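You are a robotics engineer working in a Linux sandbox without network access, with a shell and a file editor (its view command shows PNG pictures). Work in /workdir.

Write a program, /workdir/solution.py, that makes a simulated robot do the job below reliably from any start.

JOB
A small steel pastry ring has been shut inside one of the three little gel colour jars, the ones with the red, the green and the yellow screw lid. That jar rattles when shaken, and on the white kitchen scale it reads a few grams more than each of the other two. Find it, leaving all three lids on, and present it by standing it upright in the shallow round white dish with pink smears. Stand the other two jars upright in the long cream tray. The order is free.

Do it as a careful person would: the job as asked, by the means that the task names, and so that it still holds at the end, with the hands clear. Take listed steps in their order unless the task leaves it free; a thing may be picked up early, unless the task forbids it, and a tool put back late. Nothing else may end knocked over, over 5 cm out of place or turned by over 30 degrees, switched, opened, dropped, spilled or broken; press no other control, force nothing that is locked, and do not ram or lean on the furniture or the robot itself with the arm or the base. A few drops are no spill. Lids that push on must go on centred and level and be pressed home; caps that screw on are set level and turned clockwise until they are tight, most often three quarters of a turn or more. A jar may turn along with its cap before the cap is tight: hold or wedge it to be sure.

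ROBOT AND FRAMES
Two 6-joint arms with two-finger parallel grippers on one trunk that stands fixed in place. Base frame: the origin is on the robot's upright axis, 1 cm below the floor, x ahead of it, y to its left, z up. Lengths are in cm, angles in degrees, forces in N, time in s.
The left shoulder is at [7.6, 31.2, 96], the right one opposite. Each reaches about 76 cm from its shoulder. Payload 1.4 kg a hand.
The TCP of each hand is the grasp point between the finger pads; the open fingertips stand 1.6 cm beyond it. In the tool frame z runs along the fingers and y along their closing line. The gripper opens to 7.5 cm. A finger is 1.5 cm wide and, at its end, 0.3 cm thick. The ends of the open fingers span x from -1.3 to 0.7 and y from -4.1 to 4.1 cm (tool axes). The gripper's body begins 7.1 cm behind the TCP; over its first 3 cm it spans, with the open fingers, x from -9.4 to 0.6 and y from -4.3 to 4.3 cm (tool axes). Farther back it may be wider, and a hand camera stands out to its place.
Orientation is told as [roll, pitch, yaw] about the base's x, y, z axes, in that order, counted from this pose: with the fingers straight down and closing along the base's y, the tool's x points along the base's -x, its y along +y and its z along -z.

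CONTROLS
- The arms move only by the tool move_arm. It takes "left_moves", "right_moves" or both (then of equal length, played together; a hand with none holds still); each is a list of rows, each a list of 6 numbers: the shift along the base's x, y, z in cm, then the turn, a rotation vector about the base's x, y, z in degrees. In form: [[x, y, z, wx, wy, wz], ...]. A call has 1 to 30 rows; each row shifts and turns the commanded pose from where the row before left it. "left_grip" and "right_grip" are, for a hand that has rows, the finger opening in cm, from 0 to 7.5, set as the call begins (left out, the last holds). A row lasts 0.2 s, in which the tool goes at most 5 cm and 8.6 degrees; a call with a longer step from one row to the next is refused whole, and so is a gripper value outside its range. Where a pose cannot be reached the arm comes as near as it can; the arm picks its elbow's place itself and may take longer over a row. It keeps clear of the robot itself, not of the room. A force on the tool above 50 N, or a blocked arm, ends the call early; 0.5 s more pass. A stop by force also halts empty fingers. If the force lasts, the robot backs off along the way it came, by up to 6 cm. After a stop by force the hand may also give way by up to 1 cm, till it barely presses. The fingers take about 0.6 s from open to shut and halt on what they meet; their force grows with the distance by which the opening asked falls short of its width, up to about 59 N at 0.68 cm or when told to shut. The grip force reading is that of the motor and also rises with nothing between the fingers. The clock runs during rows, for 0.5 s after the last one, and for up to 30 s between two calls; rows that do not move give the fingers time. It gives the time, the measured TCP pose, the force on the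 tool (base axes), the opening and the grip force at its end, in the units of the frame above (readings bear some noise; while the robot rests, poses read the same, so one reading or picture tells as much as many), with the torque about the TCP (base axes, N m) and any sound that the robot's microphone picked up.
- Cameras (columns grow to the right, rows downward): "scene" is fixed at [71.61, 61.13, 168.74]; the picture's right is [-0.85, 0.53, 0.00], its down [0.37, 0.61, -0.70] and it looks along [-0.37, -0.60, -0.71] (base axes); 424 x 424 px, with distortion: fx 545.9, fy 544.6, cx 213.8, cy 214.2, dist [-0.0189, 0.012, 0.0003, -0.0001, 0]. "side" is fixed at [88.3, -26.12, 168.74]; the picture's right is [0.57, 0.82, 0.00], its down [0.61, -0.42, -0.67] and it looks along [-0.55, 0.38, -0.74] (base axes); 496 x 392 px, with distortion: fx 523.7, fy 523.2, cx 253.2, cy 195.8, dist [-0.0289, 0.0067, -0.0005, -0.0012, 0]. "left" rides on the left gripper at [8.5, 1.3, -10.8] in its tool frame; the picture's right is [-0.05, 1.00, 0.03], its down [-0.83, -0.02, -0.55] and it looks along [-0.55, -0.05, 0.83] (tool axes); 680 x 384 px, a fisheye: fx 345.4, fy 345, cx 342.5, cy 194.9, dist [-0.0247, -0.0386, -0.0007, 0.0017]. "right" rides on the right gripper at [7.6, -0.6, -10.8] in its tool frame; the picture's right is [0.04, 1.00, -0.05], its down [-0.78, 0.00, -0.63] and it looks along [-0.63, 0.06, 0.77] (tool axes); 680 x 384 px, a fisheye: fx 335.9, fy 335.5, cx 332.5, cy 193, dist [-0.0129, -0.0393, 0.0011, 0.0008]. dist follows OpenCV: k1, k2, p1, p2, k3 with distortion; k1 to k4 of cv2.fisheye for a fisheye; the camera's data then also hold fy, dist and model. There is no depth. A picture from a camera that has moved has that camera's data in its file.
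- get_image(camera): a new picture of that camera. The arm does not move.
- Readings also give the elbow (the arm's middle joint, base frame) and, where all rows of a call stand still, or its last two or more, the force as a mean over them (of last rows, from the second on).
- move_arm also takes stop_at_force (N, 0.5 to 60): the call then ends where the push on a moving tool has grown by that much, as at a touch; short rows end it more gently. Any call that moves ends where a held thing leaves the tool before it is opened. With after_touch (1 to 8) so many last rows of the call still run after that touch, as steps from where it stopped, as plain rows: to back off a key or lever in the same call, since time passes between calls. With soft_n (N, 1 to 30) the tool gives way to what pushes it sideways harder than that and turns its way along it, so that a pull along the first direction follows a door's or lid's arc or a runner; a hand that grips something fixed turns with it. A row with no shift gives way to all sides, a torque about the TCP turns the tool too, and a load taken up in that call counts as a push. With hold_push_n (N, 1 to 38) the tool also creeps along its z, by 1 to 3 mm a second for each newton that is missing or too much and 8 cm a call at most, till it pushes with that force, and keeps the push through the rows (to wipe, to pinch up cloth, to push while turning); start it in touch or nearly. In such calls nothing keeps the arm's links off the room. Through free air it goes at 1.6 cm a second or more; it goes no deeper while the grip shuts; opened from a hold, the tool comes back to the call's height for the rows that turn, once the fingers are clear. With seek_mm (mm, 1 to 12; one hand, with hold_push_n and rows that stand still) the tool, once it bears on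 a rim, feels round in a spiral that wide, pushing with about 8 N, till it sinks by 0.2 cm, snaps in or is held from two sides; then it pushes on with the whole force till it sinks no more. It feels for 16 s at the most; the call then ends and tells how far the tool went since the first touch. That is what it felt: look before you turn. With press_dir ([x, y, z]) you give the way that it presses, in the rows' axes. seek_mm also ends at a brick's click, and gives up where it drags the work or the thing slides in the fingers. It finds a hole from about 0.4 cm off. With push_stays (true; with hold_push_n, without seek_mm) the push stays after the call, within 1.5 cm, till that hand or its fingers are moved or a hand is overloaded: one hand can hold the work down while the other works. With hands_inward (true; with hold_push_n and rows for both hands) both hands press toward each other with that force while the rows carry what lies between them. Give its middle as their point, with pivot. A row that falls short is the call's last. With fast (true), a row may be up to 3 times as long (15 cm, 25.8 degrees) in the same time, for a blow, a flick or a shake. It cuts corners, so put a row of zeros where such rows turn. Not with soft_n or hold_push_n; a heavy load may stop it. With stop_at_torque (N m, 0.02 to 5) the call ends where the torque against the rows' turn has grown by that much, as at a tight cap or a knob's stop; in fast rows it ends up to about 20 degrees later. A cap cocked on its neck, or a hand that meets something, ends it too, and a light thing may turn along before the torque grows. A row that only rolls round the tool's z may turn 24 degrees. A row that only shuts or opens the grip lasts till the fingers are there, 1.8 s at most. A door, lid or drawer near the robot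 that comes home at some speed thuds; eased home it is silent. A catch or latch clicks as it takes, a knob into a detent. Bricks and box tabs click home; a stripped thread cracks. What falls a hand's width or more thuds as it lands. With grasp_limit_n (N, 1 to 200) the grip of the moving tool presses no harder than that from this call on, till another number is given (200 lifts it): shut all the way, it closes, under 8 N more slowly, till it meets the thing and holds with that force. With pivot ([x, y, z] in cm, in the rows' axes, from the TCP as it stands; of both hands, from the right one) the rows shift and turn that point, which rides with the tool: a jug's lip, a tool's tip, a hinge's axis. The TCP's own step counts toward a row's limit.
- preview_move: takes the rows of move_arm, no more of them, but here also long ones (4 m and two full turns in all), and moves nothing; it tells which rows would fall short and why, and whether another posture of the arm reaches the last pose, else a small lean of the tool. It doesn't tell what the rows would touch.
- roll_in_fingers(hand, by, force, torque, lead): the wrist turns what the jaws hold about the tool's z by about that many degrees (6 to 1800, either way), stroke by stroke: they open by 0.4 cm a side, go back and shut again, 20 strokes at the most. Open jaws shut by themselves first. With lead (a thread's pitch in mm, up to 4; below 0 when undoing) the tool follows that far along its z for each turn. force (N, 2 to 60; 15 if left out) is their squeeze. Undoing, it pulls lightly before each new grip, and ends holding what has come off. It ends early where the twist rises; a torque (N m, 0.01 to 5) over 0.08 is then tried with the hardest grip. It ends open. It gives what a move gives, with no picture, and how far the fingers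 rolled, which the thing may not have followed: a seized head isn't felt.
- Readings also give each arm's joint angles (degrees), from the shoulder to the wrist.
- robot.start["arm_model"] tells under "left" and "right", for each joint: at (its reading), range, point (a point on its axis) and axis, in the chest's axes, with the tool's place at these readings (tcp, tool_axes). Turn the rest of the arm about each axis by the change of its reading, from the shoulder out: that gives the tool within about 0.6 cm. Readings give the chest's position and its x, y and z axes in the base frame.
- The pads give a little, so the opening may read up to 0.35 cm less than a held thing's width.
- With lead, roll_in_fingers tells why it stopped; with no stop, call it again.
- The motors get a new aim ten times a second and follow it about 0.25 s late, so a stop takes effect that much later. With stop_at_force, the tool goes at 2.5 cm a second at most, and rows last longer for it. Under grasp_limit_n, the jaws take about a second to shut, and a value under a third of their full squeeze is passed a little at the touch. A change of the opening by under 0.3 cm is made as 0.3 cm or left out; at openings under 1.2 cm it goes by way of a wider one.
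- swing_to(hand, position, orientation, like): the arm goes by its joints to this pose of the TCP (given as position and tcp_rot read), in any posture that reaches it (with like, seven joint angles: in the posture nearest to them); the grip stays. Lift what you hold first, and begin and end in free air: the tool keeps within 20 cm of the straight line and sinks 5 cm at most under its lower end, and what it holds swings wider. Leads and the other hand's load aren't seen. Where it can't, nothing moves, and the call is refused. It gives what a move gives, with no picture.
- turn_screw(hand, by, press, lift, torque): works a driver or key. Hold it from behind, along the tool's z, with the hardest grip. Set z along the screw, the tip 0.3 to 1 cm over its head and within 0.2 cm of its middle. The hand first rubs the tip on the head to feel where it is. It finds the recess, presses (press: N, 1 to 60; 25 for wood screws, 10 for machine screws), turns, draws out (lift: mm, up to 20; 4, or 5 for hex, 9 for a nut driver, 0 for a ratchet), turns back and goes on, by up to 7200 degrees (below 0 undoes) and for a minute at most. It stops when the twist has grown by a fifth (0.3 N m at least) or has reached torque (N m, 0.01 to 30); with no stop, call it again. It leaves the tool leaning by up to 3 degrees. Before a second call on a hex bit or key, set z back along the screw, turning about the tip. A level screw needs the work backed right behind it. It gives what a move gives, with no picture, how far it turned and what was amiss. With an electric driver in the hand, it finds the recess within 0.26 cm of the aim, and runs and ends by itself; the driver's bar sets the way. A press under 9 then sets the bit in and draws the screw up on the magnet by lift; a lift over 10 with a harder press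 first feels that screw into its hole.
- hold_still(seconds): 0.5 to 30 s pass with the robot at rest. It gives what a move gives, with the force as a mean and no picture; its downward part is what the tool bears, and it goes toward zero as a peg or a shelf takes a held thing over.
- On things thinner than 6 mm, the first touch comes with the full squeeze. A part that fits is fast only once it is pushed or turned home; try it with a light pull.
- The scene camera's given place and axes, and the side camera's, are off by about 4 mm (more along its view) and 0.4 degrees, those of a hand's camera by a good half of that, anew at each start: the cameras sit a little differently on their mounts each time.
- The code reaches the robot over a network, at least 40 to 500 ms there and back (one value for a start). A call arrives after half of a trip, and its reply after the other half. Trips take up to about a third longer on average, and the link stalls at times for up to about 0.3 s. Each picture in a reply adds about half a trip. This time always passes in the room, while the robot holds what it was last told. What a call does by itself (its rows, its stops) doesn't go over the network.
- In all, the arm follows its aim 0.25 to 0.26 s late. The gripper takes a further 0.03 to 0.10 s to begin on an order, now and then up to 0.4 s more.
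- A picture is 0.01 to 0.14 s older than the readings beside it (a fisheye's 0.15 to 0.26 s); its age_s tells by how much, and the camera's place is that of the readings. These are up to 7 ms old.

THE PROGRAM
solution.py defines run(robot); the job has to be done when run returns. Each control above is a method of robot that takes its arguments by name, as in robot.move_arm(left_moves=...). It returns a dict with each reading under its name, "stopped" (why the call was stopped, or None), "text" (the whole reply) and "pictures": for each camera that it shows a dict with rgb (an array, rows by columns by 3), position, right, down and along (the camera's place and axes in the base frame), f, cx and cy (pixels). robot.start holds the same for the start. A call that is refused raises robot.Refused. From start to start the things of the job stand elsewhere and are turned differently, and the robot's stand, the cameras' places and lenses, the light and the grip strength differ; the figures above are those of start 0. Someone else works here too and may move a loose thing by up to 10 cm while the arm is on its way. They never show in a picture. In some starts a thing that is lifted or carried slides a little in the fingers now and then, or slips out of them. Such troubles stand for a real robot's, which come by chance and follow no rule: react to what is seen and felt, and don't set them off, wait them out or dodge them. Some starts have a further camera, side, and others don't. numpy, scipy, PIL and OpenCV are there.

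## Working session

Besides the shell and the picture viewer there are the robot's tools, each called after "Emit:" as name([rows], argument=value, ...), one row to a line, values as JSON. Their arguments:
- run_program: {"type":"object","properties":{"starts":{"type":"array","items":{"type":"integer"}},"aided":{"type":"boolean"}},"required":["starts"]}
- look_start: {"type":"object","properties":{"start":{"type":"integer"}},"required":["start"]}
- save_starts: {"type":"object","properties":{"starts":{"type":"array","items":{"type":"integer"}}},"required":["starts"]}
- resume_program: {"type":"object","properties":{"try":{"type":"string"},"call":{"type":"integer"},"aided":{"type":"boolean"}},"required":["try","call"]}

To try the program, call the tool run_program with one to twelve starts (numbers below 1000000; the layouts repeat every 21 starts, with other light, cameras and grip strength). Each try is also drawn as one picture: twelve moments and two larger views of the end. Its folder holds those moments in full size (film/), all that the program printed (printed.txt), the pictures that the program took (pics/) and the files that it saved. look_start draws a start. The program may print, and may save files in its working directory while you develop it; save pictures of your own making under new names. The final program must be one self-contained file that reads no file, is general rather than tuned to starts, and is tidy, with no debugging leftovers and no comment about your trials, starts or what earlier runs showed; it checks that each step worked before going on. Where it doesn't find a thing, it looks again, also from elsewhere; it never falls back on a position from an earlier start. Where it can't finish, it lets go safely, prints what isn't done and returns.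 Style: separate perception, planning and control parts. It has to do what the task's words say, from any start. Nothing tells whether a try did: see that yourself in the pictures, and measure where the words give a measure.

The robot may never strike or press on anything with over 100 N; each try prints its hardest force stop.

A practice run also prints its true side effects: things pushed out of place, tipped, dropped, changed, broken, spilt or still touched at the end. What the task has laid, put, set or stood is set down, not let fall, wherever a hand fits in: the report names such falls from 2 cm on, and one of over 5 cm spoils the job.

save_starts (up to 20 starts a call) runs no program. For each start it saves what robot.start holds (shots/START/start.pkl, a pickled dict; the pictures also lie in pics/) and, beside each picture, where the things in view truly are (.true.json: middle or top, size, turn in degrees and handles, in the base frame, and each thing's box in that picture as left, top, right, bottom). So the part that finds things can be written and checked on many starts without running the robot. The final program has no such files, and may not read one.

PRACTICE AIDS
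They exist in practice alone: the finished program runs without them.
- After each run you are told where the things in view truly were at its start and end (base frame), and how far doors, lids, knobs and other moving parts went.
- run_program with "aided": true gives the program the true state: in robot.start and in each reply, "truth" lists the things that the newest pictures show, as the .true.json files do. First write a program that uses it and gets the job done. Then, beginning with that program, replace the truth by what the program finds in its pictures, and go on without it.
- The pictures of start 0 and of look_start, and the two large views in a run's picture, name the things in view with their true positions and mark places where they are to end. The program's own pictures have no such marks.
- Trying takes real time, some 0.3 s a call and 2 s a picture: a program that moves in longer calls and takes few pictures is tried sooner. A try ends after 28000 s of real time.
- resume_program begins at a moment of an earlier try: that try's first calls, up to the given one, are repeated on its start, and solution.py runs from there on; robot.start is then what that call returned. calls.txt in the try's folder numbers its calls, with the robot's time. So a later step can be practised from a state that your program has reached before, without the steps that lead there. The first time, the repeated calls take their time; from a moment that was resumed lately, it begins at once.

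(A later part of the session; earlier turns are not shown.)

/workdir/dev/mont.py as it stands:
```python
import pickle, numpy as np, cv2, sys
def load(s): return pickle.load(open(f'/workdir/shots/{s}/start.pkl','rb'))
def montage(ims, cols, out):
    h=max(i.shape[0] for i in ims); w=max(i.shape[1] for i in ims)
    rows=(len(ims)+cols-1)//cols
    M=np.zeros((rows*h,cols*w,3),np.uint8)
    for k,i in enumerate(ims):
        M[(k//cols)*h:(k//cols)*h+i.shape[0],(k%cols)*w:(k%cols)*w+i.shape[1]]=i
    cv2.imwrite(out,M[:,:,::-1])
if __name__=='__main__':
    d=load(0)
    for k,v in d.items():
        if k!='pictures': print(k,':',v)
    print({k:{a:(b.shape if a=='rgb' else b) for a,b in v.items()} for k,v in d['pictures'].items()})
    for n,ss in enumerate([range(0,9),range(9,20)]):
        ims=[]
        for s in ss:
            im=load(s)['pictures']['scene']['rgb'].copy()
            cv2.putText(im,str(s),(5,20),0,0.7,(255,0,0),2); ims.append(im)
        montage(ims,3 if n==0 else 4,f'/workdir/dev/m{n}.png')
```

```bash
cd /workdir; ls runs/003_start0 runs/003_start0/pics | head -60; tail -n +2 runs/003_start0/printed.txt | cut -c1-260 | head -135
```

```text
runs/003_start0:
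calls.txt
film
film.png
log.pkl
pics
printed.txt
solution.py

runs/003_start0/pics:
000_left.json
000_left.png
000_right.json
000_right.png
000_scene.json
000_scene.png
000_side.json
000_side.png
003_left.json
003_left.png
006_left.json
006_left.png
008_left.json
008_left.png
010_left.json
010_left.png
011_scene.json
011_scene.png
014_left.json
014_left.png
021_left.json
021_left.png
031_left.json
031_left.png
036_left.json
036_left.png
038_left.json
038_left.png
040_left.json
040_left.png
043_left.json
043_left.png
044_scene.json
044_scene.png
047_left.json
047_left.png
054_left.json
054_left.png
064_left.json
064_left.png
070_right.json
070_right.png
072_right.json
072_right.png
075_right.json
075_right.png
077_right.json
077_right.png
078_scene.json
078_scene.png
 right t 2.0 cmd [ 30.41 -29.93 104.38] err [-0.11  0.07 -1.18] [ 0.  -0.4  0.1] F [0.8, -0.8, -0.8] open 7.5 0.1 None []
t: 2.0
left_position: [23.69, 46.29, 103.42]
left_tcp_rot: [0.5, 0.0, 0.1]
left_force: [-0.6, 0.1, 0.7]
left_ft_torque: [0.0, 0.0, -0.01]
left_opening: 7.5
left_gripper_force: 0.1
left_joint angles: [-36.1, 1.4, 0.0, 90.8, 87.5, 90.4, -36.0]
left_elbow: [8.11, 31.49, 122.39]
right_position: [30.3, -29.86, 103.2]
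right_tcp_rot: [0.4, 0.0, 0.3]
right_force: [0.8, -0.8, -0.8]
right_ft_torque: [0.01, -0.02, 0.05]
right_opening: 7.5
right_gripper_force: 0.1
right_joint angles: [0.1, 4.3, 0.0, 88.3, 87.5, 89.6, -0.2]
right_elbow: [9.99, -30.0, 122.31]
right hand out of reach, approached as far as the arm can: row 6 (row 6: joint 4 at its end (1 is at the shoulder); short by 1.1 cm and 0.0 degrees)
right joints allow a turn about the tool's z of: [110.0, -110.0]
chest position: [0.0, -0.0, 95.99]
chest axes: [[1.0, 0.0, 0.0], [0.0, 1.0, 0.0], [0.0, 0.0, 1.0]]
['stopped', 'text', 't', 'left_position', 'left_tcp_rot', 'left_force', 'left_ft_torque', 'left_opening', 'left_gripper_force', 'left_joint angles', 'left_elbow', 'right_position', 'right_tcp_rot', 'right_force', 'right_ft_torque', 'right_opening', 'right_grip
 left t 5.0 cmd [ 44.    22.37 105.1 ] err [-0.09 -0.04  0.15] [-0.2 -0.1 -0.2] F [-9.1, 3.0, -5.9] open 7.5 0.0 None []
  pic left high [([53.8, 20.4, 93.1], 0), ([56.6, -3.1, 93.1], 0), ([56.2, 8.4, 93.1], 0)]
taken ['stopped', 'text', 'taken', 'truth', 'pictures']
 left t 6.5 cmd [49.88 21.19 99.1 ] err [ 0.01 -0.05 -0.24] [0.1 0.7 0.2] F [6.8, -0.9, 3.3] open 7.5 0.0 None []
  pic left pre [([53.8, 20.4, 93.1], 0), ([56.6, -3.1, 93.1], 0), ([56.2, 8.4, 93.1], 0)]
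 left t 7.9 cmd [51.84 20.79 96.6 ] err [-0.23 -0.04  0.21] [-0.1  0.1  0.1] F [-0.5, 0.4, 0.1] open 7.5 0.1 None []
  pic left pre2 [([53.8, 20.4, 93.1], 0), ([56.6, -3.1, 93.1], 0), ([56.2, 8.4, 93.1], 0)]
 left t 9.7 cmd [53.8 20.4 94.3] err [-0.37  0.02  0.06] [-0.1  0.5  0.1] F [-5.2, 1.0, -1.0] open 7.5 0.0 None []
  pic left at [([53.8, 20.4, 93.1], 0), ([56.6, -3.1, 93.1], 0), ([56.2, 8.4, 93.1], 0)]
  pic scene at [([53.8, 20.4, 93.1], 0), ([56.6, -3.1, 93.1], 0), ([56.2, 8.4, 93.1], 0)]
 left t 13.6 cmd [53.8 20.4 94.3] err [-0.1   0.    0.15] [-0.1  0.   0.2] F [-2.7, 0.5, 0.2] open 2.94 22.6 None []
 left t 14.9 cmd [53.8 20.4 97.3] err [-0.19  0.18 -0.75] [0.1 0.8 0.3] F [-7.2, 1.0, -3.9] open 2.94 22.5 None []
  pic left held [([53.6, 20.4, 95.2], 3), ([56.6, -3.1, 93.1], 0), ([56.2, 8.4, 93.1], 0)]
shake 1.5 False {"left joints allow a turn about the tool's z of": [120.0, -120.0]} chest axes: [[1.0, 0.0, 0.0], [0.0, 1.0, 0.0], [0.0, 0.0, 1.0]]
shake 3 False {"left joints allow a turn about the tool's z of": [120.0, -120.0]} chest axes: [[1.0, 0.0, 0.0], [0.0, 1.0, 0.0], [0.0, 0.0, 1.0]]
shake 3 True {"left joints allow a turn about the tool's z of": [120.0, -120.0]} chest axes: [[1.0, 0.0, 0.0], [0.0, 1.0, 0.0], [0.0, 0.0, 1.0]]
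shake 6 True {"left joints allow a turn about the tool's z of": [120.0, -120.0]} chest axes: [[1.0, 0.0, 0.0], [0.0, 1.0, 0.0], [0.0, 0.0, 1.0]]
t: 23.1
left_position: [53.78, 20.31, 97.36]
left_tcp_rot: [-0.2, -34.4, -11.1]
left_force: [3.2, -0.4, 2.9]
left_ft_torque: [0.04, 0.1, 0.0]
left_opening: 2.94
left_gripper_force: 23.1
left_joint angles: [11.4, 26.0, 0.0, 77.8, 41.7, 90.0, 0.3]
left_elbow: [19.32, 27.3, 119.69]
right_position: [30.29, -29.88, 103.19]
right_tcp_rot: [0.5, 0.1, 0.3]
right_force: [-2.4, -0.1, -1.8]
right_ft_torque: [0.0, -0.03, 0.04]
right_opening: 7.5
right_gripper_force: 0.0
right_joint angles: [0.1, 4.3, 0.0, 88.3, 87.5, 89.5, -0.2]
right_elbow: [9.99, -30.0, 122.31]
left joints allow a turn about the tool's z of: [120.0, -120.0]
chest position: [0.0, -0.0, 95.99]
chest axes: [[1.0, 0.0, 0.0], [0.0, 1.0, 0.0], [0.0, 0.0, 1.0]]
  pic left held2 [([53.8, 20.3, 96.0], 3), ([56.6, -3.1, 93.1], 0), ([56.2, 8.4, 93.1], 0)]
 left t 24.3 cmd [53.8 20.4 96.8] err [-0.09  0.04 -0.12] [-0.   0.8  0.2] F [2.5, -0.2, 0.5] open 2.94 22.4 None []
 left t 25.2 cmd [53.8 20.4 96.3] err [-0.07  0.   -0.05] [-0.   0.7  0.2] F [3.4, -0.9, 1.2] open 2.94 22.6 None []
 left t 26.1 cmd [53.8 20.4 95.8] err [-0.16 -0.01 -0.18] [-0.   0.8  0.1] F [1.9, -0.8, 1.2] open 2.94 22.7 None []
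 left t 27.0 cmd [53.8 20.4 95.3] err [-0.11 -0.04 -0.09] [-0.   0.6  0.1] F [2.9, -0.1, 0.7] open 2.94 22.4 None []
 left t 27.9 cmd [53.8 20.4 94.8] err [-0.17  0.03 -0.09] [-0.1  0.5  0.2] F [7.0, -1.1, 1.9] open 2.94 22.4 None []
 left t 28.9 cmd [53.8 20.4 94.3] err [-0.09 -0.05  0.16] [-0.1  0.2  0.1] F [6.6, -1.7, 3.3] open 2.94 22.6 None []
 left t 29.8 cmd [53.8 20.4 93.8] err [ 0.19 -0.08  0.61] [-0.3 -0.5  0.2] F [4.4, -1.7, 4.1] open 2.94 22.9 None []
 left t 30.7 cmd [53.8 20.4 93.3] err [ 0.44 -0.13  1.1 ] [-0.5 -1.4  0.2] F [4.8, -0.4, 6.1] open 2.94 22.1 None []
  pic left down [([54.4, 20.2, 93.1], 3), ([56.6, -3.1, 93.1], 0), ([56.2, 8.4, 93.1], 0)]
 left t 32.3 cmd [53.8 20.4 93.3] err [ 0.46 -0.08  1.02] [-0.4 -1.4  0.1] F [1.5, -0.1, 2.1] open 7.5 0.0 None []
 left t 33.6 cmd [ 49.88  21.19 101.3 ] err [ 0.05  0.02 -0.59] [0.  0.6 0.1] F [0.5, -0.7, -1.7] open 7.5 0.0 None []
 left t 35.4 cmd [ 47.01  12.35 105.1 ] err [ 0.46  1.5  -0.35] [-1.4 -3.7  1.9] F [5.8, -1.1, 4.6] open 7.5 0.1 None []
  pic left high [([54.4, 20.1, 93.1], 0), ([56.6, -3.1, 93.1], 0), ([56.2, 8.4, 93.1], 0)]
 left t 37.2 cmd [52.53  9.98 99.1 ] err [ 0.44  1.63 -1.08] [-1.1 -2.6  2.1] F [8.3, -2.9, 1.8] open 7.5 0.1 None []
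  pic left pre [([54.4, 20.1, 93.1], 0), ([56.6, -3.1, 93.1], 0), ([56.2, 8.4, 93.1], 0)]
 left t 38.7 cmd [54.36  9.19 96.6 ] err [-0.01  1.8  -0.81] [-1.2 -2.6  2.2] F [-3.9, 3.3, -1.0] open 7.5 0.1 None []
  pic left pre2 [([54.4, 20.1, 93.1], 0), ([56.6, -3.1, 93.1], 0), ([56.2, 8.4, 93.1], 0)]
 left t 40.5 cmd [56.2  8.4 94.3] err [ 0.08  1.68 -0.46] [-1.4 -2.9  2.2] F [-5.4, 1.6, -1.8] open 7.5 0.1 None []
  pic left at [([54.4, 20.1, 93.1], 0), ([56.6, -3.1, 93.1], 0), ([56.2, 8.4, 93.1], 0)]
  pic scene at [([54.4, 20.1, 93.1], 0), ([56.6, -3.1, 93.1], 0), ([56.2, 8.4, 93.1], 0)]
 left t 44.2 cmd [56.2  8.4 94.3] err [ 0.35  1.51 -0.31] [-1.8 -3.4  2.2] F [2.0, 0.4, 0.9] open 3.0 21.6 None []
 left t 45.5 cmd [56.2  8.4 97.3] err [ 0.11  1.64 -1.31] [-1.5 -2.5  2.2] F [-7.4, 3.0, -4.4] open 3.0 21.5 None []
  pic left held [([54.4, 20.1, 93.1], 0), ([56.6, -3.1, 93.1], 0), ([56.4, 10.0, 95.1], 2)]
shake 1.5 False {"left joints allow a turn about the tool's z of": [120.0, -120.0]} chest axes: [[1.0, 0.0, 0.0], [0.0, 1.0, 0.0], [0.0, 0.0, 1.0]]
shake 3 False {"left joints allow a turn about the tool's z of": [120.0, -120.0]} chest axes: [[1.0, 0.0, 0.0], [0.0, 1.0, 0.0], [0.0, 0.0, 1.0]]
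shake 3 True {"left joints allow a turn about the tool's z of": [120.0, -120.0]} chest axes: [[1.0, 0.0, 0.0], [0.0, 1.0, 0.0], [0.0, 0.0, 1.0]]
shake 6 True {"left joints allow a turn about the tool's z of": [120.0, -120.0]} chest axes: [[1.0, 0.0, 0.0], [0.0, 1.0, 0.0], [0.0, 0.0, 1.0]]
  pic left held2 [([54.4, 20.1, 93.1], 0), ([56.6, -3.1, 93.1], 0), ([56.4, 9.8, 95.0], 2)]
 left t 54.9 cmd [56.2  8.4 96.8] err [ 0.14  1.43 -1.07] [-1.4 -2.2  2. ] F [3.6, -1.2, 1.7] open 3.0 20.9 None []
 left t 55.8 cmd [56.2  8.4 96.3] err [ 0.09  1.45 -1.11] [-1.4 -2.1  2. ] F [3.6, -1.5, 1.0] open 3.0 21.3 None []
 left t 56.7 cmd [56.2  8.4 95.8] err [ 0.13  1.48 -1.  ] [-1.4 -2.1  2. ] F [4.9, -0.4, 2.1] open 3.0 20.6 None []
 left t 57.6 cmd [56.2  8.4 95.3] err [ 0.07  1.49 -0.99] [-1.4 -2.1  2. ] F [3.9, -0.6, 0.8] open 3.0 21.7 None []
 left t 58.7 cmd [56.2  8.4 94.8] err [ 0.2   1.48 -0.79] [-1.5 -2.4  2. ] F [6.0, -1.9, 3.2] open 3.0 21.0 None []
 left t 59.6 cmd [56.2  8.4 94.3] err [ 0.48  1.38 -0.29] [-1.8 -3.2  2.1] F [6.0, -2.1, 3.2] open 3.0 21.3 None []
 left t 60.5 cmd [56.2  8.4 93.8] err [0.71 1.26 0.18] [-2.1 -3.9  2.1] F [5.0, -1.3, 3.9] open 3.0 20.9 None []
 left t 61.4 cmd [56.2  8.4 93.3] err [0.93 1.19 0.67] [-2.4 -4.7  2.1] F [5.1, -2.1, 4.4] open 3.0 20.6 None []
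  pic left down [([54.4, 20.1, 93.1], 0), ([56.6, -3.1, 93.1], 0), ([57.3, 9.5, 93.1], 2)]
 left t 63.0 cmd [56.2  8.4 93.3] err [0.88 1.17 0.59] [-2.4 -4.8  2.1] F [2.5, -0.8, 2.2] open 7.44 0.0 None []
 left t 64.3 cmd [ 52.53   9.98 101.3 ] err [ 0.43  1.46 -1.46] [-1.5 -2.4  2.2] F [5.6, -2.8, 1.2] open 7.44 0.0 None []
 left t 67.4 cmd [ 30.  35. 106.] err [ 1.52  0.08 -0.89] [ 0.4 -5.3  0.8] F [5.1, -1.0, 2.8] open 7.44 0.1 None []
 right t 69.7 cmd [ 47.77  -7.79 105.1 ] err [-5.18 -6.21 -1.33] [-0.1  3.4 -7.7] F [-5.8, -3.1, -3.8] open 7.5 0.1 None []
  pic right high [([54.4, 20.1, 93.1], 0), ([56.6, -3.1, 93.1], 0), ([57.3, 9.4, 93.1], 0)]
 right t 71.3 cmd [53.07 -4.98 99.1 ] err [-4.67 -6.3  -1.66] [ 1.1  5.  -6.6] F [7.5, 4.3, 2.5] open 7.5 0.1 None []
  pic right pre [([54.4, 20.1, 93.1], 0), ([56.6, -3.1, 93.1], 0), ([57.3, 9.4, 93.1], 0)]
 right t 72.7 cmd [54.83 -4.04 96.6 ] err [-5.01 -6.47 -1.45] [ 1.1  5.  -6.6] F [-8.4, -4.6, -2.4] open 7.5 0.1 None []
  pic right pre2 [([54.4, 20.1, 93.1], 0), ([56.6, -3.1, 93.1], 0), ([57.3, 9.4, 93.1], 0)]
 right t 74.5 cmd [56.6 -3.1 94.3] err [-4.57 -6.19 -0.11] [ 1.9  3.  -6.6] F [-5.7, -2.3, 1.3] open 7.5 0.0 None []
  pic right at [([54.4, 20.1, 93.1], 0), ([56.6, -3.1, 93.1], 0), ([57.3, 9.4, 93.1], 0)]
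  pic scene at [([54.4, 20.1, 93.1], 0), ([56.6, -3.1, 93.1], 0), ([57.3, 9.4, 93.1], 0)]
 right t 79.4 cmd [56.6 -3.1 94.3] err [-4.5  -5.94 -0.62] [ 2.   3.4 -6.6] F [-4.3, -2.2, 0.6] open 0.0 3.6 None []
 right t 80.7 cmd [56.6 -3.1 97.3] err [-4.75 -6.1  -1.52] [ 1.4  4.4 -6.7] F [-4.1, -2.0, -2.5] open 0.0 3.6 None []
  pic right held [([54.4, 20.1, 93.1], 0), ([56.6, -3.1, 93.1], 0), ([57.3, 9.4, 93.1], 0)]
shake 1.5 False {"right joints allow a turn about the tool's z of": [110.0, -120.0]} chest axes: [[1.0, 0.0, 0.0], [0.0, 1.0, 0.0], [0.0, 0.0, 1.0]]
shake 3 False {"right joints allow a turn about the tool's z of": [110.0, -120.0]} chest axes: [[1.0, 0.0, 0.0], [0.0, 1.0, 0.0], [0.0, 0.0, 1.0]]
shake 3 True {"right joints allow a turn about the tool's z of": [110.0, -120.0]} chest axes: [[1.0, 0.0, 0.0], [0.0, 1.0, 0.0], [0.0, 0.0, 1.0]]
shake 6 True {"right joints allow a turn about the tool's z of": [110.0, -120.0]} chest axes: [[1.0, 0.0, 0.0], [0.0, 1.0, 0.0], [0.0, 0.0, 1.0]]
  pic right held2 [([54.4, 20.1, 93.1], 0), ([56.6, -3.1, 93.1], 0), ([57.3, 9.4, 93.1], 0)]
 right t 89.8 cmd [56.6 -3.1 96.8] err [-4.83 -5.84 -1.31] [ 1.6  4.4 -6.4] F [4.6, 2.4, 2.5] open 0.0 3.1 None []
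 right t 90.7 cmd [56.6 -3.1 96.3] err [-4.91 -5.9  -1.34] [ 1.5  4.6 -6.5] F [3.5, 1.3, 1.7] open 0.0 3.2 None []
 right t 91.6 cmd [56.6 -3.1 95.8] err [-4.9  -5.88 -1.19] [ 1.5  4.5 -6.6] F [0.7, 0.7, 1.6] open 0.0 3.2 None []
 right t 92.5 cmd [56.6 -3.1 95.3] err [-4.77 -5.88 -0.98] [ 1.7  4.2 -6.5] F [-0.9, -0.9, 3.3] open 0.0 3.3 None []
 right t 93.5 cmd [56.6 -3.1 94.8] err [-4.74 -5.85 -0.86] [ 1.8  4.1 -6.5] F [0.0, 0.5, 2.6] open 0.0 2.8 None []
 right t 94.3 cmd [56.6 -3.1 94.3] err [-4.75 -5.85 -0.77] [ 1.8  4.1 -6.5] F [-0.3, 1.1, 2.4] open 0.0 3.1 None []
 right t 95.3 cmd [56.6 -3.1 93.8] err [-4.56 -5.79 -0.55] [ 2.1  3.5 -6.6] F [0.7, 0.1, 2.6] open 0.0 3.0 None []
 right t 96.2 cmd [56.6 -3.1 93.3] err [-4.4  -5.72 -0.27] [ 2.4  3.1 -6.5] F [1.2, 1.6, 1.2] open 0.0 3.3 None []
  pic right down [([54.4, 20.1, 93.1], 0), ([56.6, -3.1, 93.1], 0), ([57.3, 9.4, 93.1], 0)]
 right t 97.8 cmd [56.6 -3.1 93.3] err [-4.16 -4.9   0.02] [ 4.   2.3 -5.6] F [1.6, 2.6, 3.5] open 7.47 0.0 None []
 right t 99.1 cmd [ 53.07  -4.98 101.3 ] err [-4.83 -5.72 -2.12] [ 1.8  5.4 -6.5] F [-0.3, 0.1, -2.8] open 7.5 0.2 None []
```

View /workdir/runs/003_start0/film.png

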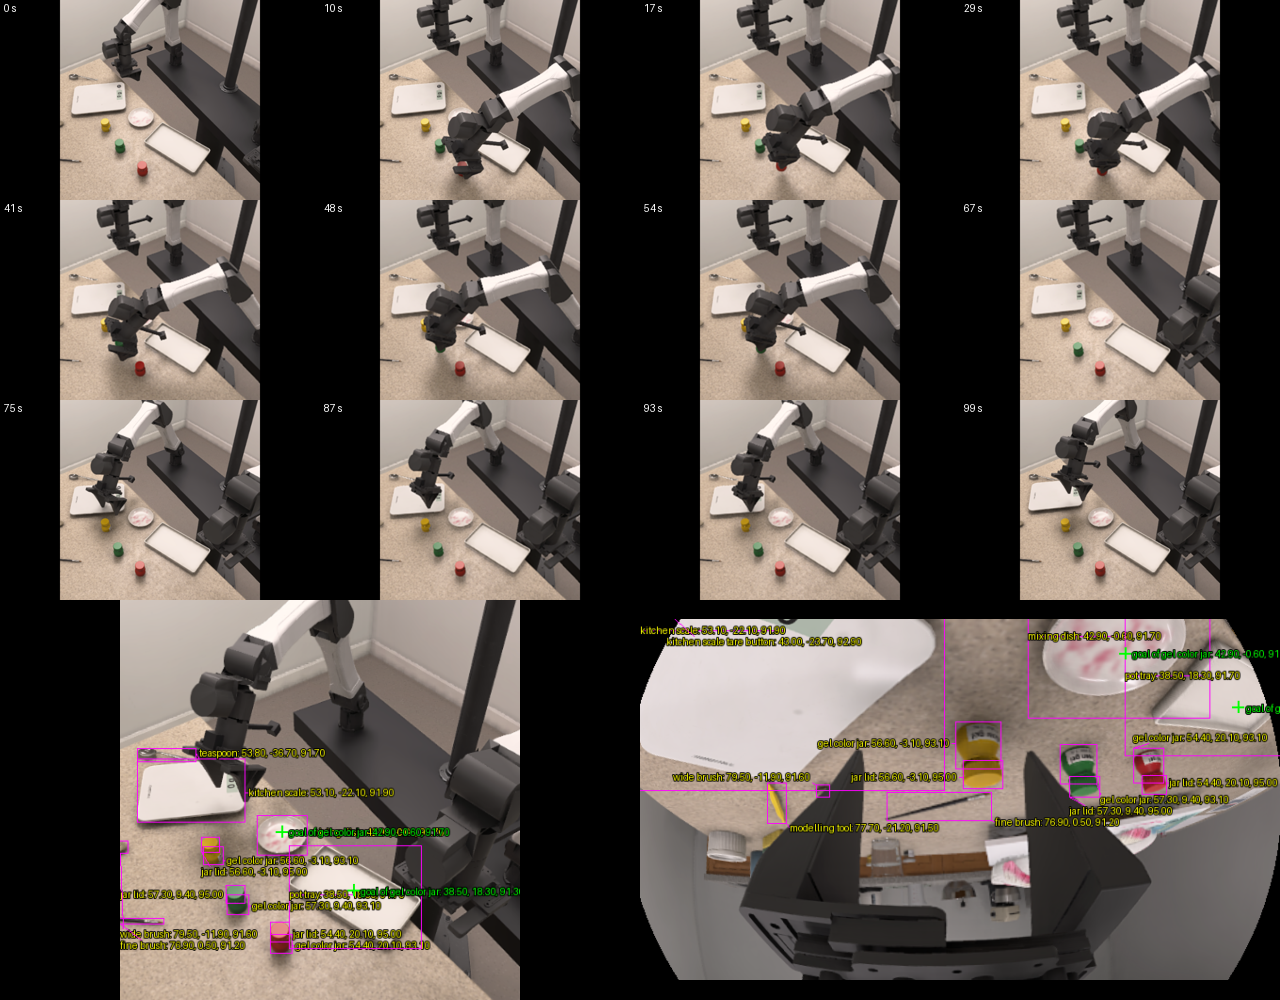

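```bash
cd /workdir/dev; head -12 ../runs/003_start0/calls.txt | cut -c1-200; python3 - <<'E'
from mont import *
L=pickle.load(open('../runs/003_start0/log.pkl','rb'))
known=('t:','left_','right_','chest','left joints allow','right joints allow','taken')
for tag,r in L:
    for l in r['text'].split('\n'):
        if not l.startswith(known): print(r.get('t'),l, r['left_joint angles'], r['right_joint angles'])
ims=[r['pictures'][c]['rgb'][::-1,::-1] for tag,r in L for c in r['pictures'] if c!='scene']
montage([ims[i] for i in (0,1,2,3,4,8)],2,'m0.png')
E
```

```text
1 2.0 s move_arm
2 5.0 s move_arm
3 5.2 s get_image
4 6.5 s move_arm
5 6.7 s get_image
6 7.9 s move_arm
7 8.1 s get_image
8 9.7 s move_arm
9 9.9 s get_image
10 10.2 s get_image
11 13.6 s move_arm
12 14.9 s move_arm
2.0 right hand out of reach, approached as far as the arm can: row 6 (row 6: joint 4 at its end (1 is at the shoulder); short by 1.1 cm and 0.0 degrees) [-36.1, 1.4, 0.0, 90.8, 87.5, 90.4, -36.0] [0.1, 4.3, 0.0, 88.3, 87.5, 89.6, -0.2]
35.4 left hand out of reach, approached as far as the arm can: row 4 (row 4: joint 4 at its end (1 is at the shoulder); short by 1.6 cm and 4.0 degrees) [21.3, 40.4, 0.0, 32.8, 87.8, 90.1, 0.0] [0.1, 4.3, 0.0, 88.3, 87.5, 89.5, -0.2]
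67.4 left hand out of reach, approached as far as the arm can: row 12 (row 12: joint 4 at its end (1 is at the shoulder); short by 1.4 cm and 2.0 degrees) [-10.0, 4.2, 0.0, 83.2, 87.3, 89.6, -9.1] [0.1, 4.3, 0.0, 88.3, 87.5, 89.5, -0.2]
69.7 right hand out of reach, approached as far as the arm can: row 8 (row 8: joint 4 at its end (1 is at the shoulder); short by 2.0 cm and 2.0 degrees) [-10.0, 4.2, 0.0, 83.2, 87.3, 89.6, -9.1] [23.0, 32.2, 0.0, 48.5, 87.4, 89.4, 2.9]
```

View /workdir/dev/m0.png

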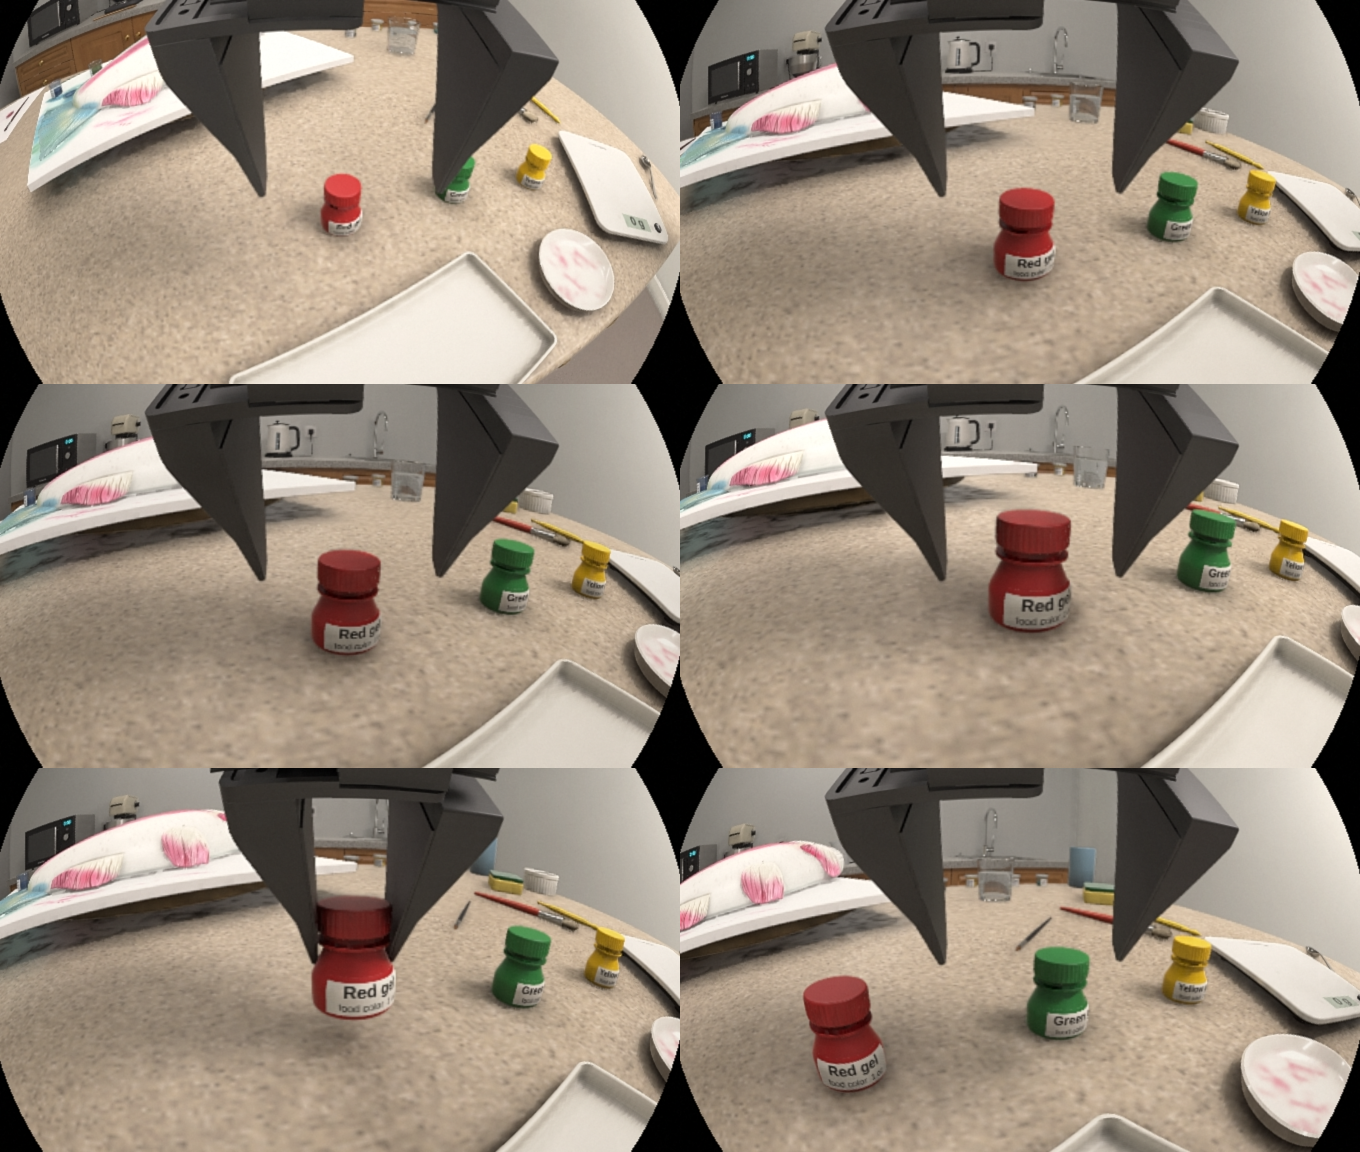

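```bash
cd /workdir/dev; cat > ctl.py <<'E'
import numpy as np, pickle
from scipy.spatial.transform import Rotation as Rot
R0=np.diag([-1.,1,-1]); UP=np.array([0,0,1.])
def rpy(r): return Rot.from_euler('xyz',r,degrees=True).as_matrix()@R0
def tool(az,pitch): return Rot.from_euler('ZY',[az,-pitch],degrees=True).as_matrix()@R0
def rv(R): return Rot.from_matrix(R).as_rotvec(degrees=True)
def mat(w): return Rot.from_rotvec(w,degrees=True).as_matrix()
class Kin:
    def __init__(s,start,h):
        m=start['arm_model'][h];P=np.array(m['point'])+start['chest position'];A=np.array(m['axis']);T=np.array(m['tool_axes'])
        s.base=P[0,:2];s.r0=np.linalg.norm(P[1,:2]-s.base);s.z0=P[1,2]
        s.l1=np.linalg.norm(P[3]-P[1]);s.l2=np.linalg.norm(P[4]-P[3])
        s.bend=m['at'][3]-np.degrees(np.arccos((P[3]-P[1])@(P[4]-P[3])/s.l1/s.l2))
        w5=P[5]+A[5]*((P[4]-P[5])@A[5]);s.l3=np.linalg.norm(w5-P[4])
        s.off=T@(np.array(m['tcp'])+start['chest position']-w5)
    def ik(s,p,R):
        w=p-R@s.off;d=w[:2]-s.base;r=np.linalg.norm(d);u=np.r_[d/r,0];n=np.cross(UP,u)
        z=R[:,2];al=np.arctan2(z@u,-z[2]);be=np.arcsin(np.clip(z@n,-1,1))
        x0=-np.cos(al)*u-np.sin(al)*UP;ga=np.arctan2(R[:,0]@np.cross(z,x0),R[:,0]@x0)
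        a=r-s.r0-s.l3*np.sin(al);b=w[2]-s.z0+s.l3*np.cos(al);D=np.hypot(a,b)
        slack=s.l1+s.l2-D
        e=np.arccos(np.clip((D*D-s.l1**2-s.l2**2)/(2*s.l1*s.l2),-1,1))
        q2=np.arctan2(a,b)-np.arctan2(s.l2*np.sin(e),s.l1+s.l2*np.cos(e))
        q2=np.degrees(q2);q3=np.degrees(e)+s.bend
        return np.array([np.degrees(np.arctan2(d[1],d[0])),q2,q3,180-np.degrees(al)-q2-q3,np.degrees(be),np.degrees(ga)]),slack
    def ok(s,p,R,m=1.):
        q,sl=s.ik(p,R);return sl>0.5*m and abs(q[3])<88-3*m and q[2]<170 and abs(q[4])<85 and abs(q[5])<115
    def az(s,p): d=np.asarray(p)[:2]-s.base;return np.degrees(np.arctan2(d[1],d[0]))
    def minpitch(s,p,m=1.):
        for t in range(0,80):
            if s.ok(np.array(p,float),tool(s.az(p),t),m): return t
        return 99
LOG=[]
KNOWN=('t:','left_','right_','chest','left joints allow','right joints allow','taken')
def extra(r): return [l for l in r['text'].split('\n') if not l.startswith(KNOWN)]
class Arm:
    def __init__(s,robot,h):
        s.r=robot;s.h=h;s.last=robot.start;s.k=Kin(robot.start,h)
        s.p=np.array(robot.start[h+'_position']);s.R=rpy(robot.start[h+'_tcp_rot']);s.quiet=False
    @property
    def mp(s): return np.array(s.last[s.h+'_position'])
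    @property
    def mR(s): return rpy(s.last[s.h+'_tcp_rot'])
    def go(s,p,R=None,grip=None,step=3,tag='',**kw):
        R=s.R if R is None else R
        p=np.array(p,float);d=p-s.p;w=rv(R@s.R.T)
        n=int(max(1,np.ceil(np.linalg.norm(d)/step),np.ceil(np.linalg.norm(w)/7)))
        r=s.rows([list(np.r_[d,w]/n)]*n,grip,**kw)
        s.p=p;s.R=R;h=s.h
        if not s.quiet or extra(r): print(tag,h,'t',r['t'],'cmd',p.round(2),'err',(s.mp-p).round(2),rv(s.mR@R.T).round(1),'F',r[h+'_force'],'open',r[h+'_opening'],r[h+'_gripper_force'],r['stopped'],extra(r))
        if r['stopped'] or 'out of reach' in r['text']: s.p=s.mp;s.R=s.mR
        return r
    def rad(s,p,pitch=None,**kw):
        p=np.array(p,float)
        if pitch is None: pitch=s.k.minpitch(p,2)
        return s.go(p,tool(s.k.az(p),pitch),**kw)
    def rows(s,rows,grip=None,**kw):
        kw[s.h+'_moves']=[[float(x) for x in r] for r in rows]
        if grip is not None: kw[s.h+'_grip']=grip
        s.last=s.r.move_arm(**kw); LOG.append(('move',s.last)); return s.last
def pic(robot,c,tag=''):
    r=robot.get_image(camera=c);LOG.append((tag,r))
    return r
def things(r,name):
    o=[]
    for t in r.get('truth',[]):
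        if t['name']==name and 'centre' in t and t['centre'] not in [x['centre'] for x in o]: o.append(t)
    return o
E
python3 - <<'E'
from ctl import *
from mont import *
d=load(0)
for h in('left','right'):
    k=Kin(d,h);print(vars(k));print(k.ik(np.array(d[h+'_position']),rpy(d[h+'_tcp_rot'])),d[h+'_joint angles'])
print('     ',*[f'{r:3d}' for r in range(20,74,3)])
for z in range(91,125,3):
    print(f'{z:5d}',*[f'{k.minpitch([6+r,-30,z]):3d}' for r in range(20,74,3)])
L=pickle.load(open('../runs/003_start0/log.pkl','rb'))
for tag,r in L[-16:]:
    print(r.get('t'),tag,[t['centre'] for t in things(r,'kitchen scale')])
E
cat > e2.py <<'E'
def run(robot):
  try:
    jars=[t['centre'] for t in things(robot.start,'gel color jar')]
    L=Arm(robot,'left');Rr=Arm(robot,'right')
    for a in (L,Rr):
        a.quiet=True
        if a.p[2]<100: a.go([a.p[0],a.p[1],100])
        a.rad([28,np.sign(a.p[1])*42,104],15)
    for j in sorted(jars,key=lambda j:j[1]):
        j=np.array(j);a=L if j[1]>0 else Rr
        g=j+[0,0,1.8]
        th=max(25,a.k.minpitch(g+[0,0,6],2.5))
        u=np.r_[j[:2]-a.k.base,0];u/=np.linalg.norm(u);n=np.cross(UP,u)
        a.rad(g+[0,0,8]-8*u,th+3)
        a.rad(g+[0,0,3]-2*u,th)
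        a.go(g,step=1);a.go(a.p+g-a.mp)
        r=a.go(a.p,grip=0,grasp_limit_n=25)
        r=a.go(a.p+[0,0,3.5],step=1);pic(robot,a.h,'held')
        print('JAR',j,th,r[a.h+'_opening'],[(t['centre'],t['tilt']) for t in things(r,'gel color jar')])
        Z=np.zeros(3)
        for name,v,fast,zero in(('z1.5',np.r_[1.5*UP,Z],False,0),('n2',np.r_[2*n,Z],False,0),('r2',np.r_[-2*u,Z],False,0),('z3',np.r_[3*UP,Z],False,0),('r4.5',np.r_[-4.5*u,Z],False,0),('r4.5z',np.r_[-4.5*u,Z],False,1),('z4.5z',np.r_[4.5*UP-2*u,Z],True,1),('r7fz',np.r_[-7*u,Z],True,1),('z8f',np.r_[8*UP-4*u,Z],True,0)):
            rows=([v,0*v,-v,0*v] if zero else [v,-v])*3
            t0=a.last['t'];r=a.rows(rows,fast=fast)
            print('shake',name,round(r['t']-t0,1),r[a.h+'_opening'],{k:v for k,v in r.items() if k not in robot.start and 'allow' not in k},extra(r))
        print([(t['centre'],t['tilt']) for t in things(r,'gel color jar')])
        a.go(a.p+[0,0,-3.5],step=0.7)
        a.go(a.p,grip=7.5)
        a.go(a.p+[0,0,6]-4*u)
        a.rad([28,np.sign(a.k.base[1])*42,104],15)
  finally:
    pickle.dump(LOG,open('log.pkl','wb'))
E
cat ctl.py e2.py > ../solution.py
```

```text
{'base': array([ 6., 30.]), 'r0': np.float64(2.0041955992367613), 'z0': np.float64(95.99), 'l1': np.float64(26.39752071691582), 'l2': np.float64(25.224791376738875), 'bend': np.float64(13.769541949265175), 'l3': np.float64(7.398618075569227), 'off': array([4.39783868e+00, 9.20176647e-04, 1.66343892e+01])}
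(array([36.19249829,  1.34038523, 90.82956953, 87.53549507,  0.40403173,
       36.09353683]), np.float64(11.232502099408585)) [-36.1, 1.4, 0.0, 90.8, 87.5, 90.4, -36.0]
{'base': array([  6., -30.]), 'r0': np.float64(2.0), 'z0': np.float64(95.99), 'l1': np.float64(26.401963942100974), 'l2': np.float64(25.224702178618482), 'bend': np.float64(13.764794481917932), 'l3': np.float64(7.403311644910187), 'off': array([4.40615062e+00, 9.49804517e-04, 1.66283943e+01])}
(array([-6.18872154e-02,  8.09916616e+00,  1.18400870e+02,  5.39017877e+01,
        3.98167525e-01, -2.61887157e-01]), np.float64(20.05467470932338)) [0.0, 8.1, 0.0, 118.4, 53.9, 89.6, -0.3]
       20  23  26  29  32  35  38  41  44  47  50  53  56  59  62  65  68  71
   91   0   0   0   0   0   0   0   0   0   6  13  19  26  33  39  46  54  62
   94   0   0   0   0   0   0   0   0   4   9  16  22  29  35  42  49  56  64
   97   0   0   0   0   0   0   0   4   8  13  19  26  32  38  45  51  58  66
  100   0   0   0   0   0   2   5   9  12  17  23  29  35  41  48  54  61  69
  103   3   3   3   4   6   8  10  13  17  21  27  33  39  45  51  57  64  72
  106  12  11  10  11  12  14  16  19  22  26  32  38  43  49  55  61  68  76
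  109  20  18  17  17  18  19  21  24  27  31  37  42  48  53  59  65  72  99
  112  28  25  24  24  24  25  27  29  32  37  42  47  52  58  63  69  76  99
  115  34  32  31  30  30  31  33  35  38  43  47  52  57  62  68  74  99  99
  118  41  38  37  36  36  37  38  40  44  49  53  57  62  67  72  78  99  99
  121  47  45  43  42  42  43  44  47  51  55  59  63  67  72  78  99  99  99
  124  53  50  49  48  48  49  50  54  57  61  64  68  73  78  99  99  99  99
82.9 move [[53.3, -19.0, 91.9]]
84.8 move [[53.3, -19.0, 91.9]]
86.7 move [[53.3, -19.0, 91.9]]
88.6 move [[53.3, -19.0, 91.9]]
None held2 [[53.3, -19.0, 91.9]]
89.8 move [[53.3, -19.0, 91.9]]
90.7 move [[53.3, -19.0, 91.9]]
91.6 move [[53.3, -19.0, 91.9]]
92.5 move [[53.3, -19.0, 91.9]]
93.5 move [[53.3, -19.0, 91.9]]
94.3 move [[53.3, -19.0, 91.9]]
95.3 move [[53.3, -19.0, 91.9]]
96.2 move [[53.3, -19.0, 91.9]]
None down [[53.3, -19.0, 91.9]]
97.8 move [[53.6, -21.2, 91.9]]
99.1 move [[53.1, -22.1, 91.9]]
```

Emit:
run_program(starts=[0,1], aided=true)

```text
start 0: the program ran to its end; ended at 127 s after 63 calls; force stops 0; side effects: none; picture: runs/004_start0/film.png
truly, at the start (base frame, cm): gel color jar middle [53.8, 20.4, 93.1], turned -72.0 degrees; pot tray top [38.5, 18.3, 91.3], turned 111.0 degrees; gel color jar middle [56.6, -3.1, 93.1], turned -100.0 degrees; gel color jar middle [56.2, 8.4, 93.1], turned -71.0 degrees; mixing dish middle [42.9, -0.6, 91.7], turned -155.0 degrees; kitchen scale tare button middle [42.7, -21.0, 92.9], slid to -0.0 (shut 0.0, open 0.2); kitchen scale middle [52.7, -19.4, 91.9], turned -114.0 degrees; teaspoon middle [53.8, -36.7, 91.7], turned -41.0 degrees; pot tray middle [38.5, 18.3, 91.7], turned 111.0 degrees; top supply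 cabinet drawer middle [61.1, -13.9, 78.1], slid to 0.0 (shut 0.0, open 47.5); jar lid middle [56.6, -3.1, 95.0], turned -100.0 degrees; jar lid middle [53.8, 20.4, 95.0], turned -72.0 degrees; second supply cabinet drawer middle [61.1, -13.9, 63.9], slid to 0.0 (shut 0.0, open 47.5)
truly, at the end (base frame, cm): gel color jar middle [53.8, 20.1, 93.1], turned -72.0 degrees; pot tray top [38.5, 18.3, 91.3], turned 111.0 degrees; gel color jar middle [56.2, -2.6, 93.1], turned -100.0 degrees; gel color jar middle [56.2, 7.9, 93.1], turned -71.0 degrees; mixing dish middle [42.9, -0.6, 91.7], turned -155.0 degrees; kitchen scale tare button middle [42.7, -21.0, 92.9], slid to -0.0 (shut 0.0, open 0.2); pot tray middle [38.5, 18.3, 91.7], turned 111.0 degrees; teaspoon middle [53.8, -36.7, 91.7], turned -41.0 degrees; jar lid middle [53.8, 20.1, 95.0], turned -72.0 degrees; kitchen scale middle [52.7, -19.4, 91.9], turned -114.0 degrees
truly, parts that move: kitchen scale tare button slides from 0 (shut) to 2 (open) mm: -0 at the start, -0 to -0 on the way, -0 at the end; top supply cabinet drawer slides from 0 (shut) to 475 (open) mm: 0 at the start, 0 to 0 on the way, 0 at the end; second supply cabinet drawer slides from 0 (shut) to 475 (open) mm: 0 at the start, 0 to 0 on the way, 0 at the end
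JAR [56.6 -3.1 93.1] 41 2.91 [([53.8, 20.4, 93.1], 0), ([56.1, -3.0, 96.4], 1), ([56.2, 8.4, 93.1], 0)]
shake z1.5 2.3 2.91 {} []
shake n2 1.9 2.91 {} []
shake r2 2.0 2.91 {} []
shake z3 1.9 2.91 {} []
shake r4.5 1.9 2.91 {} []
shake r4.5z 3.1 2.91 {} []
shake z4.5z 3.1 2.91 {} []
shake r7fz 3.2 2.91 {} []
shake z8f 2.1 2.91 {} []
[([53.8, 20.4, 93.1], 0), ([55.9, -2.8, 97.0], 1), ([56.2, 8.4, 93.1], 0)]
JAR [56.2  8.4 93.1] 36 2.91 [([53.8, 20.4, 93.1], 0), ([56.2, -2.6, 93.1], 0), ([56.0, 8.4, 96.4], 0)]
shake z1.5 2.2 2.91 {} []
shake n2 1.9 2.91 {} []
shake r2 1.9 2.91 {} []
shake z3 1.9 2.91 {} []
shake r4.5 1.9 2.91 {} []
shake r4.5z 3.2 2.91 {} []
shake z4.5z 3.0 2.91 {} []
shake r7fz 3.2 2.91 {} []
shake z8f 1.9 2.91 {} []
[([53.8, 20.4, 93.1], 0), ([56.2, -2.6, 93.1], 0), ([56.0, 8.0, 96.9], 0)]
JAR [53.8 20.4 93.1] 25 2.94 [([53.7, 20.4, 96.4], 0), ([56.2, -2.6, 93.1], 0), ([56.2, 7.9, 93.1], 0)]
shake z1.5 2.2 2.94 {} []
shake n2 1.8 2.94 {} []
shake r2 2.0 2.94 {} []
shake z3 1.9 2.94 {} []
shake r4.5 1.9 2.94 {} []
shake r4.5z 3.1 2.94 {} []
shake z4.5z 3.1 2.94 {} []
shake r7fz 3.1 2.94 {} []
shake z8f 2.0 2.94 {} []
[([54.0, 20.0, 96.1], 1), ([56.2, -2.6, 93.1], 0), ([56.2, 7.9, 93.1], 0)]

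start 1: the program ran to its end; ended at 122 s after 62 calls; force stops 0; side effects: none; picture: runs/004_start1/film.png
truly, at the start (base frame, cm): gel color jar middle [51.0, 7.8, 92.4], turned -103.0 degrees; pot tray top [40.4, 18.7, 90.6], turned -174.0 degrees; gel color jar middle [52.5, -1.6, 92.4], turned -80.0 degrees; gel color jar middle [51.6, -8.8, 92.4], turned -92.0 degrees; mixing dish middle [41.9, -3.0, 91.0], turned 74.0 degrees; pot tray middle [40.4, 18.7, 91.0], turned -174.0 degrees; kitchen scale tare button middle [42.4, -39.9, 92.2], slid to -0.0 (shut 0.0, open 0.2); teaspoon middle [46.4, -47.9, 91.0], turned 29.0 degrees; kitchen scale middle [46.9, -30.7, 91.2], turned -58.0 degrees; jar lid middle [51.0, 7.8, 94.3], turned -103.0 degrees; jar lid middle [52.5, -1.6, 94.3], turned -80.0 degrees; jar lid middle [51.6, -8.8, 94.3], turned -92.0 degrees
truly, at the end (base frame, cm): gel color jar middle [51.5, 8.1, 92.4], turned -104.0 degrees; pot tray top [40.4, 18.7, 90.6], turned -174.0 degrees; gel color jar middle [52.7, -1.7, 92.4], turned -80.0 degrees; gel color jar middle [51.7, -8.7, 92.4], turned -93.0 degrees; mixing dish middle [39.2, -9.5, 91.0], turned 75.0 degrees; kitchen scale tare button middle [42.4, -39.9, 92.2], slid to -0.0 (shut 0.0, open 0.2); teaspoon middle [46.4, -47.9, 91.0], turned 29.0 degrees; kitchen scale middle [46.9, -30.7, 91.2], turned -58.0 degrees; pot tray middle [40.4, 18.7, 91.0], turned -174.0 degrees; top supply cabinet drawer middle [54.0, -23.4, 77.4], slid to 0.0 (shut 0.0, open 47.5); jar lid middle [51.5, 8.1, 94.3], turned -104.0 degrees; jar lid middle [51.7, -8.7, 94.3], turned -93.0 degrees
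truly, parts that move: kitchen scale tare button slides from 0 (shut) to 2 (open) mm: -0 at the start, -0 to -0 on the way, -0 at the end; top supply cabinet drawer slides from 0 (shut) to 475 (open) mm: 0 at the start, 0 to 0 on the way, 0 at the end; second supply cabinet drawer slides from 0 (shut) to 475 (open) mm: 0 at the start, 0 to 0 on the way, 0 at the end
JAR [51.6 -8.8 92.4] 26 2.94 [([51.0, 7.8, 92.4], 0), ([52.5, -1.6, 92.4], 0), ([51.7, -9.1, 95.6], 0)]
shake z1.5 2.1 2.94 {} []
shake n2 1.8 2.94 {} []
shake r2 1.9 2.94 {} []
shake z3 1.8 2.94 {} []
shake r4.5 1.9 2.94 {} []
shake r4.5z 3.0 2.94 {} []
shake z4.5z 3.0 2.94 {} []
shake r7fz 3.1 2.94 {} []
shake z8f 1.9 2.94 {} []
[([51.0, 7.8, 92.4], 0), ([52.5, -1.6, 92.4], 0), ([51.4, -8.8, 95.3], 0)]
JAR [52.5 -1.6 92.4] 34 2.94 [([51.0, 7.8, 92.4], 0), ([52.6, -1.7, 95.9], 0), ([51.7, -8.7, 92.4], 0)]
shake z1.5 2.0 2.94 {} []
shake n2 1.9 2.94 {} []
shake r2 1.8 2.94 {} []
shake z3 1.9 2.92 {} []
shake r4.5 1.8 2.92 {} []
shake r4.5z 3.1 2.92 {} []
shake z4.5z 3.0 2.92 {} []
shake r7fz 3.1 2.92 {} []
shake z8f 1.8 2.92 {} []
[([51.0, 7.8, 92.4], 0), ([52.5, -1.8, 95.8], 1), ([51.7, -8.7, 92.4], 0)]
JAR [51.   7.8 92.4] 26 3.09 [([51.2, 8.4, 96.1], 0), ([52.7, -1.7, 92.4], 0), ([51.7, -8.7, 92.4], 0)]
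shake z1.5 2.0 3.09 {} []
shake n2 2.0 3.09 {} []
shake r2 1.9 3.09 {} []
shake z3 1.8 3.09 {} []
shake r4.5 1.8 2.88 {} []
shake r4.5z 3.1 2.88 {} []
shake z4.5z 3.0 2.88 {} []
shake r7fz 3.1 2.88 {} []
shake z8f 2.0 2.88 {} []
[([51.6, 8.0, 95.3], 3), ([52.7, -1.7, 92.4], 0), ([51.7, -8.7, 92.4], 0)]
```

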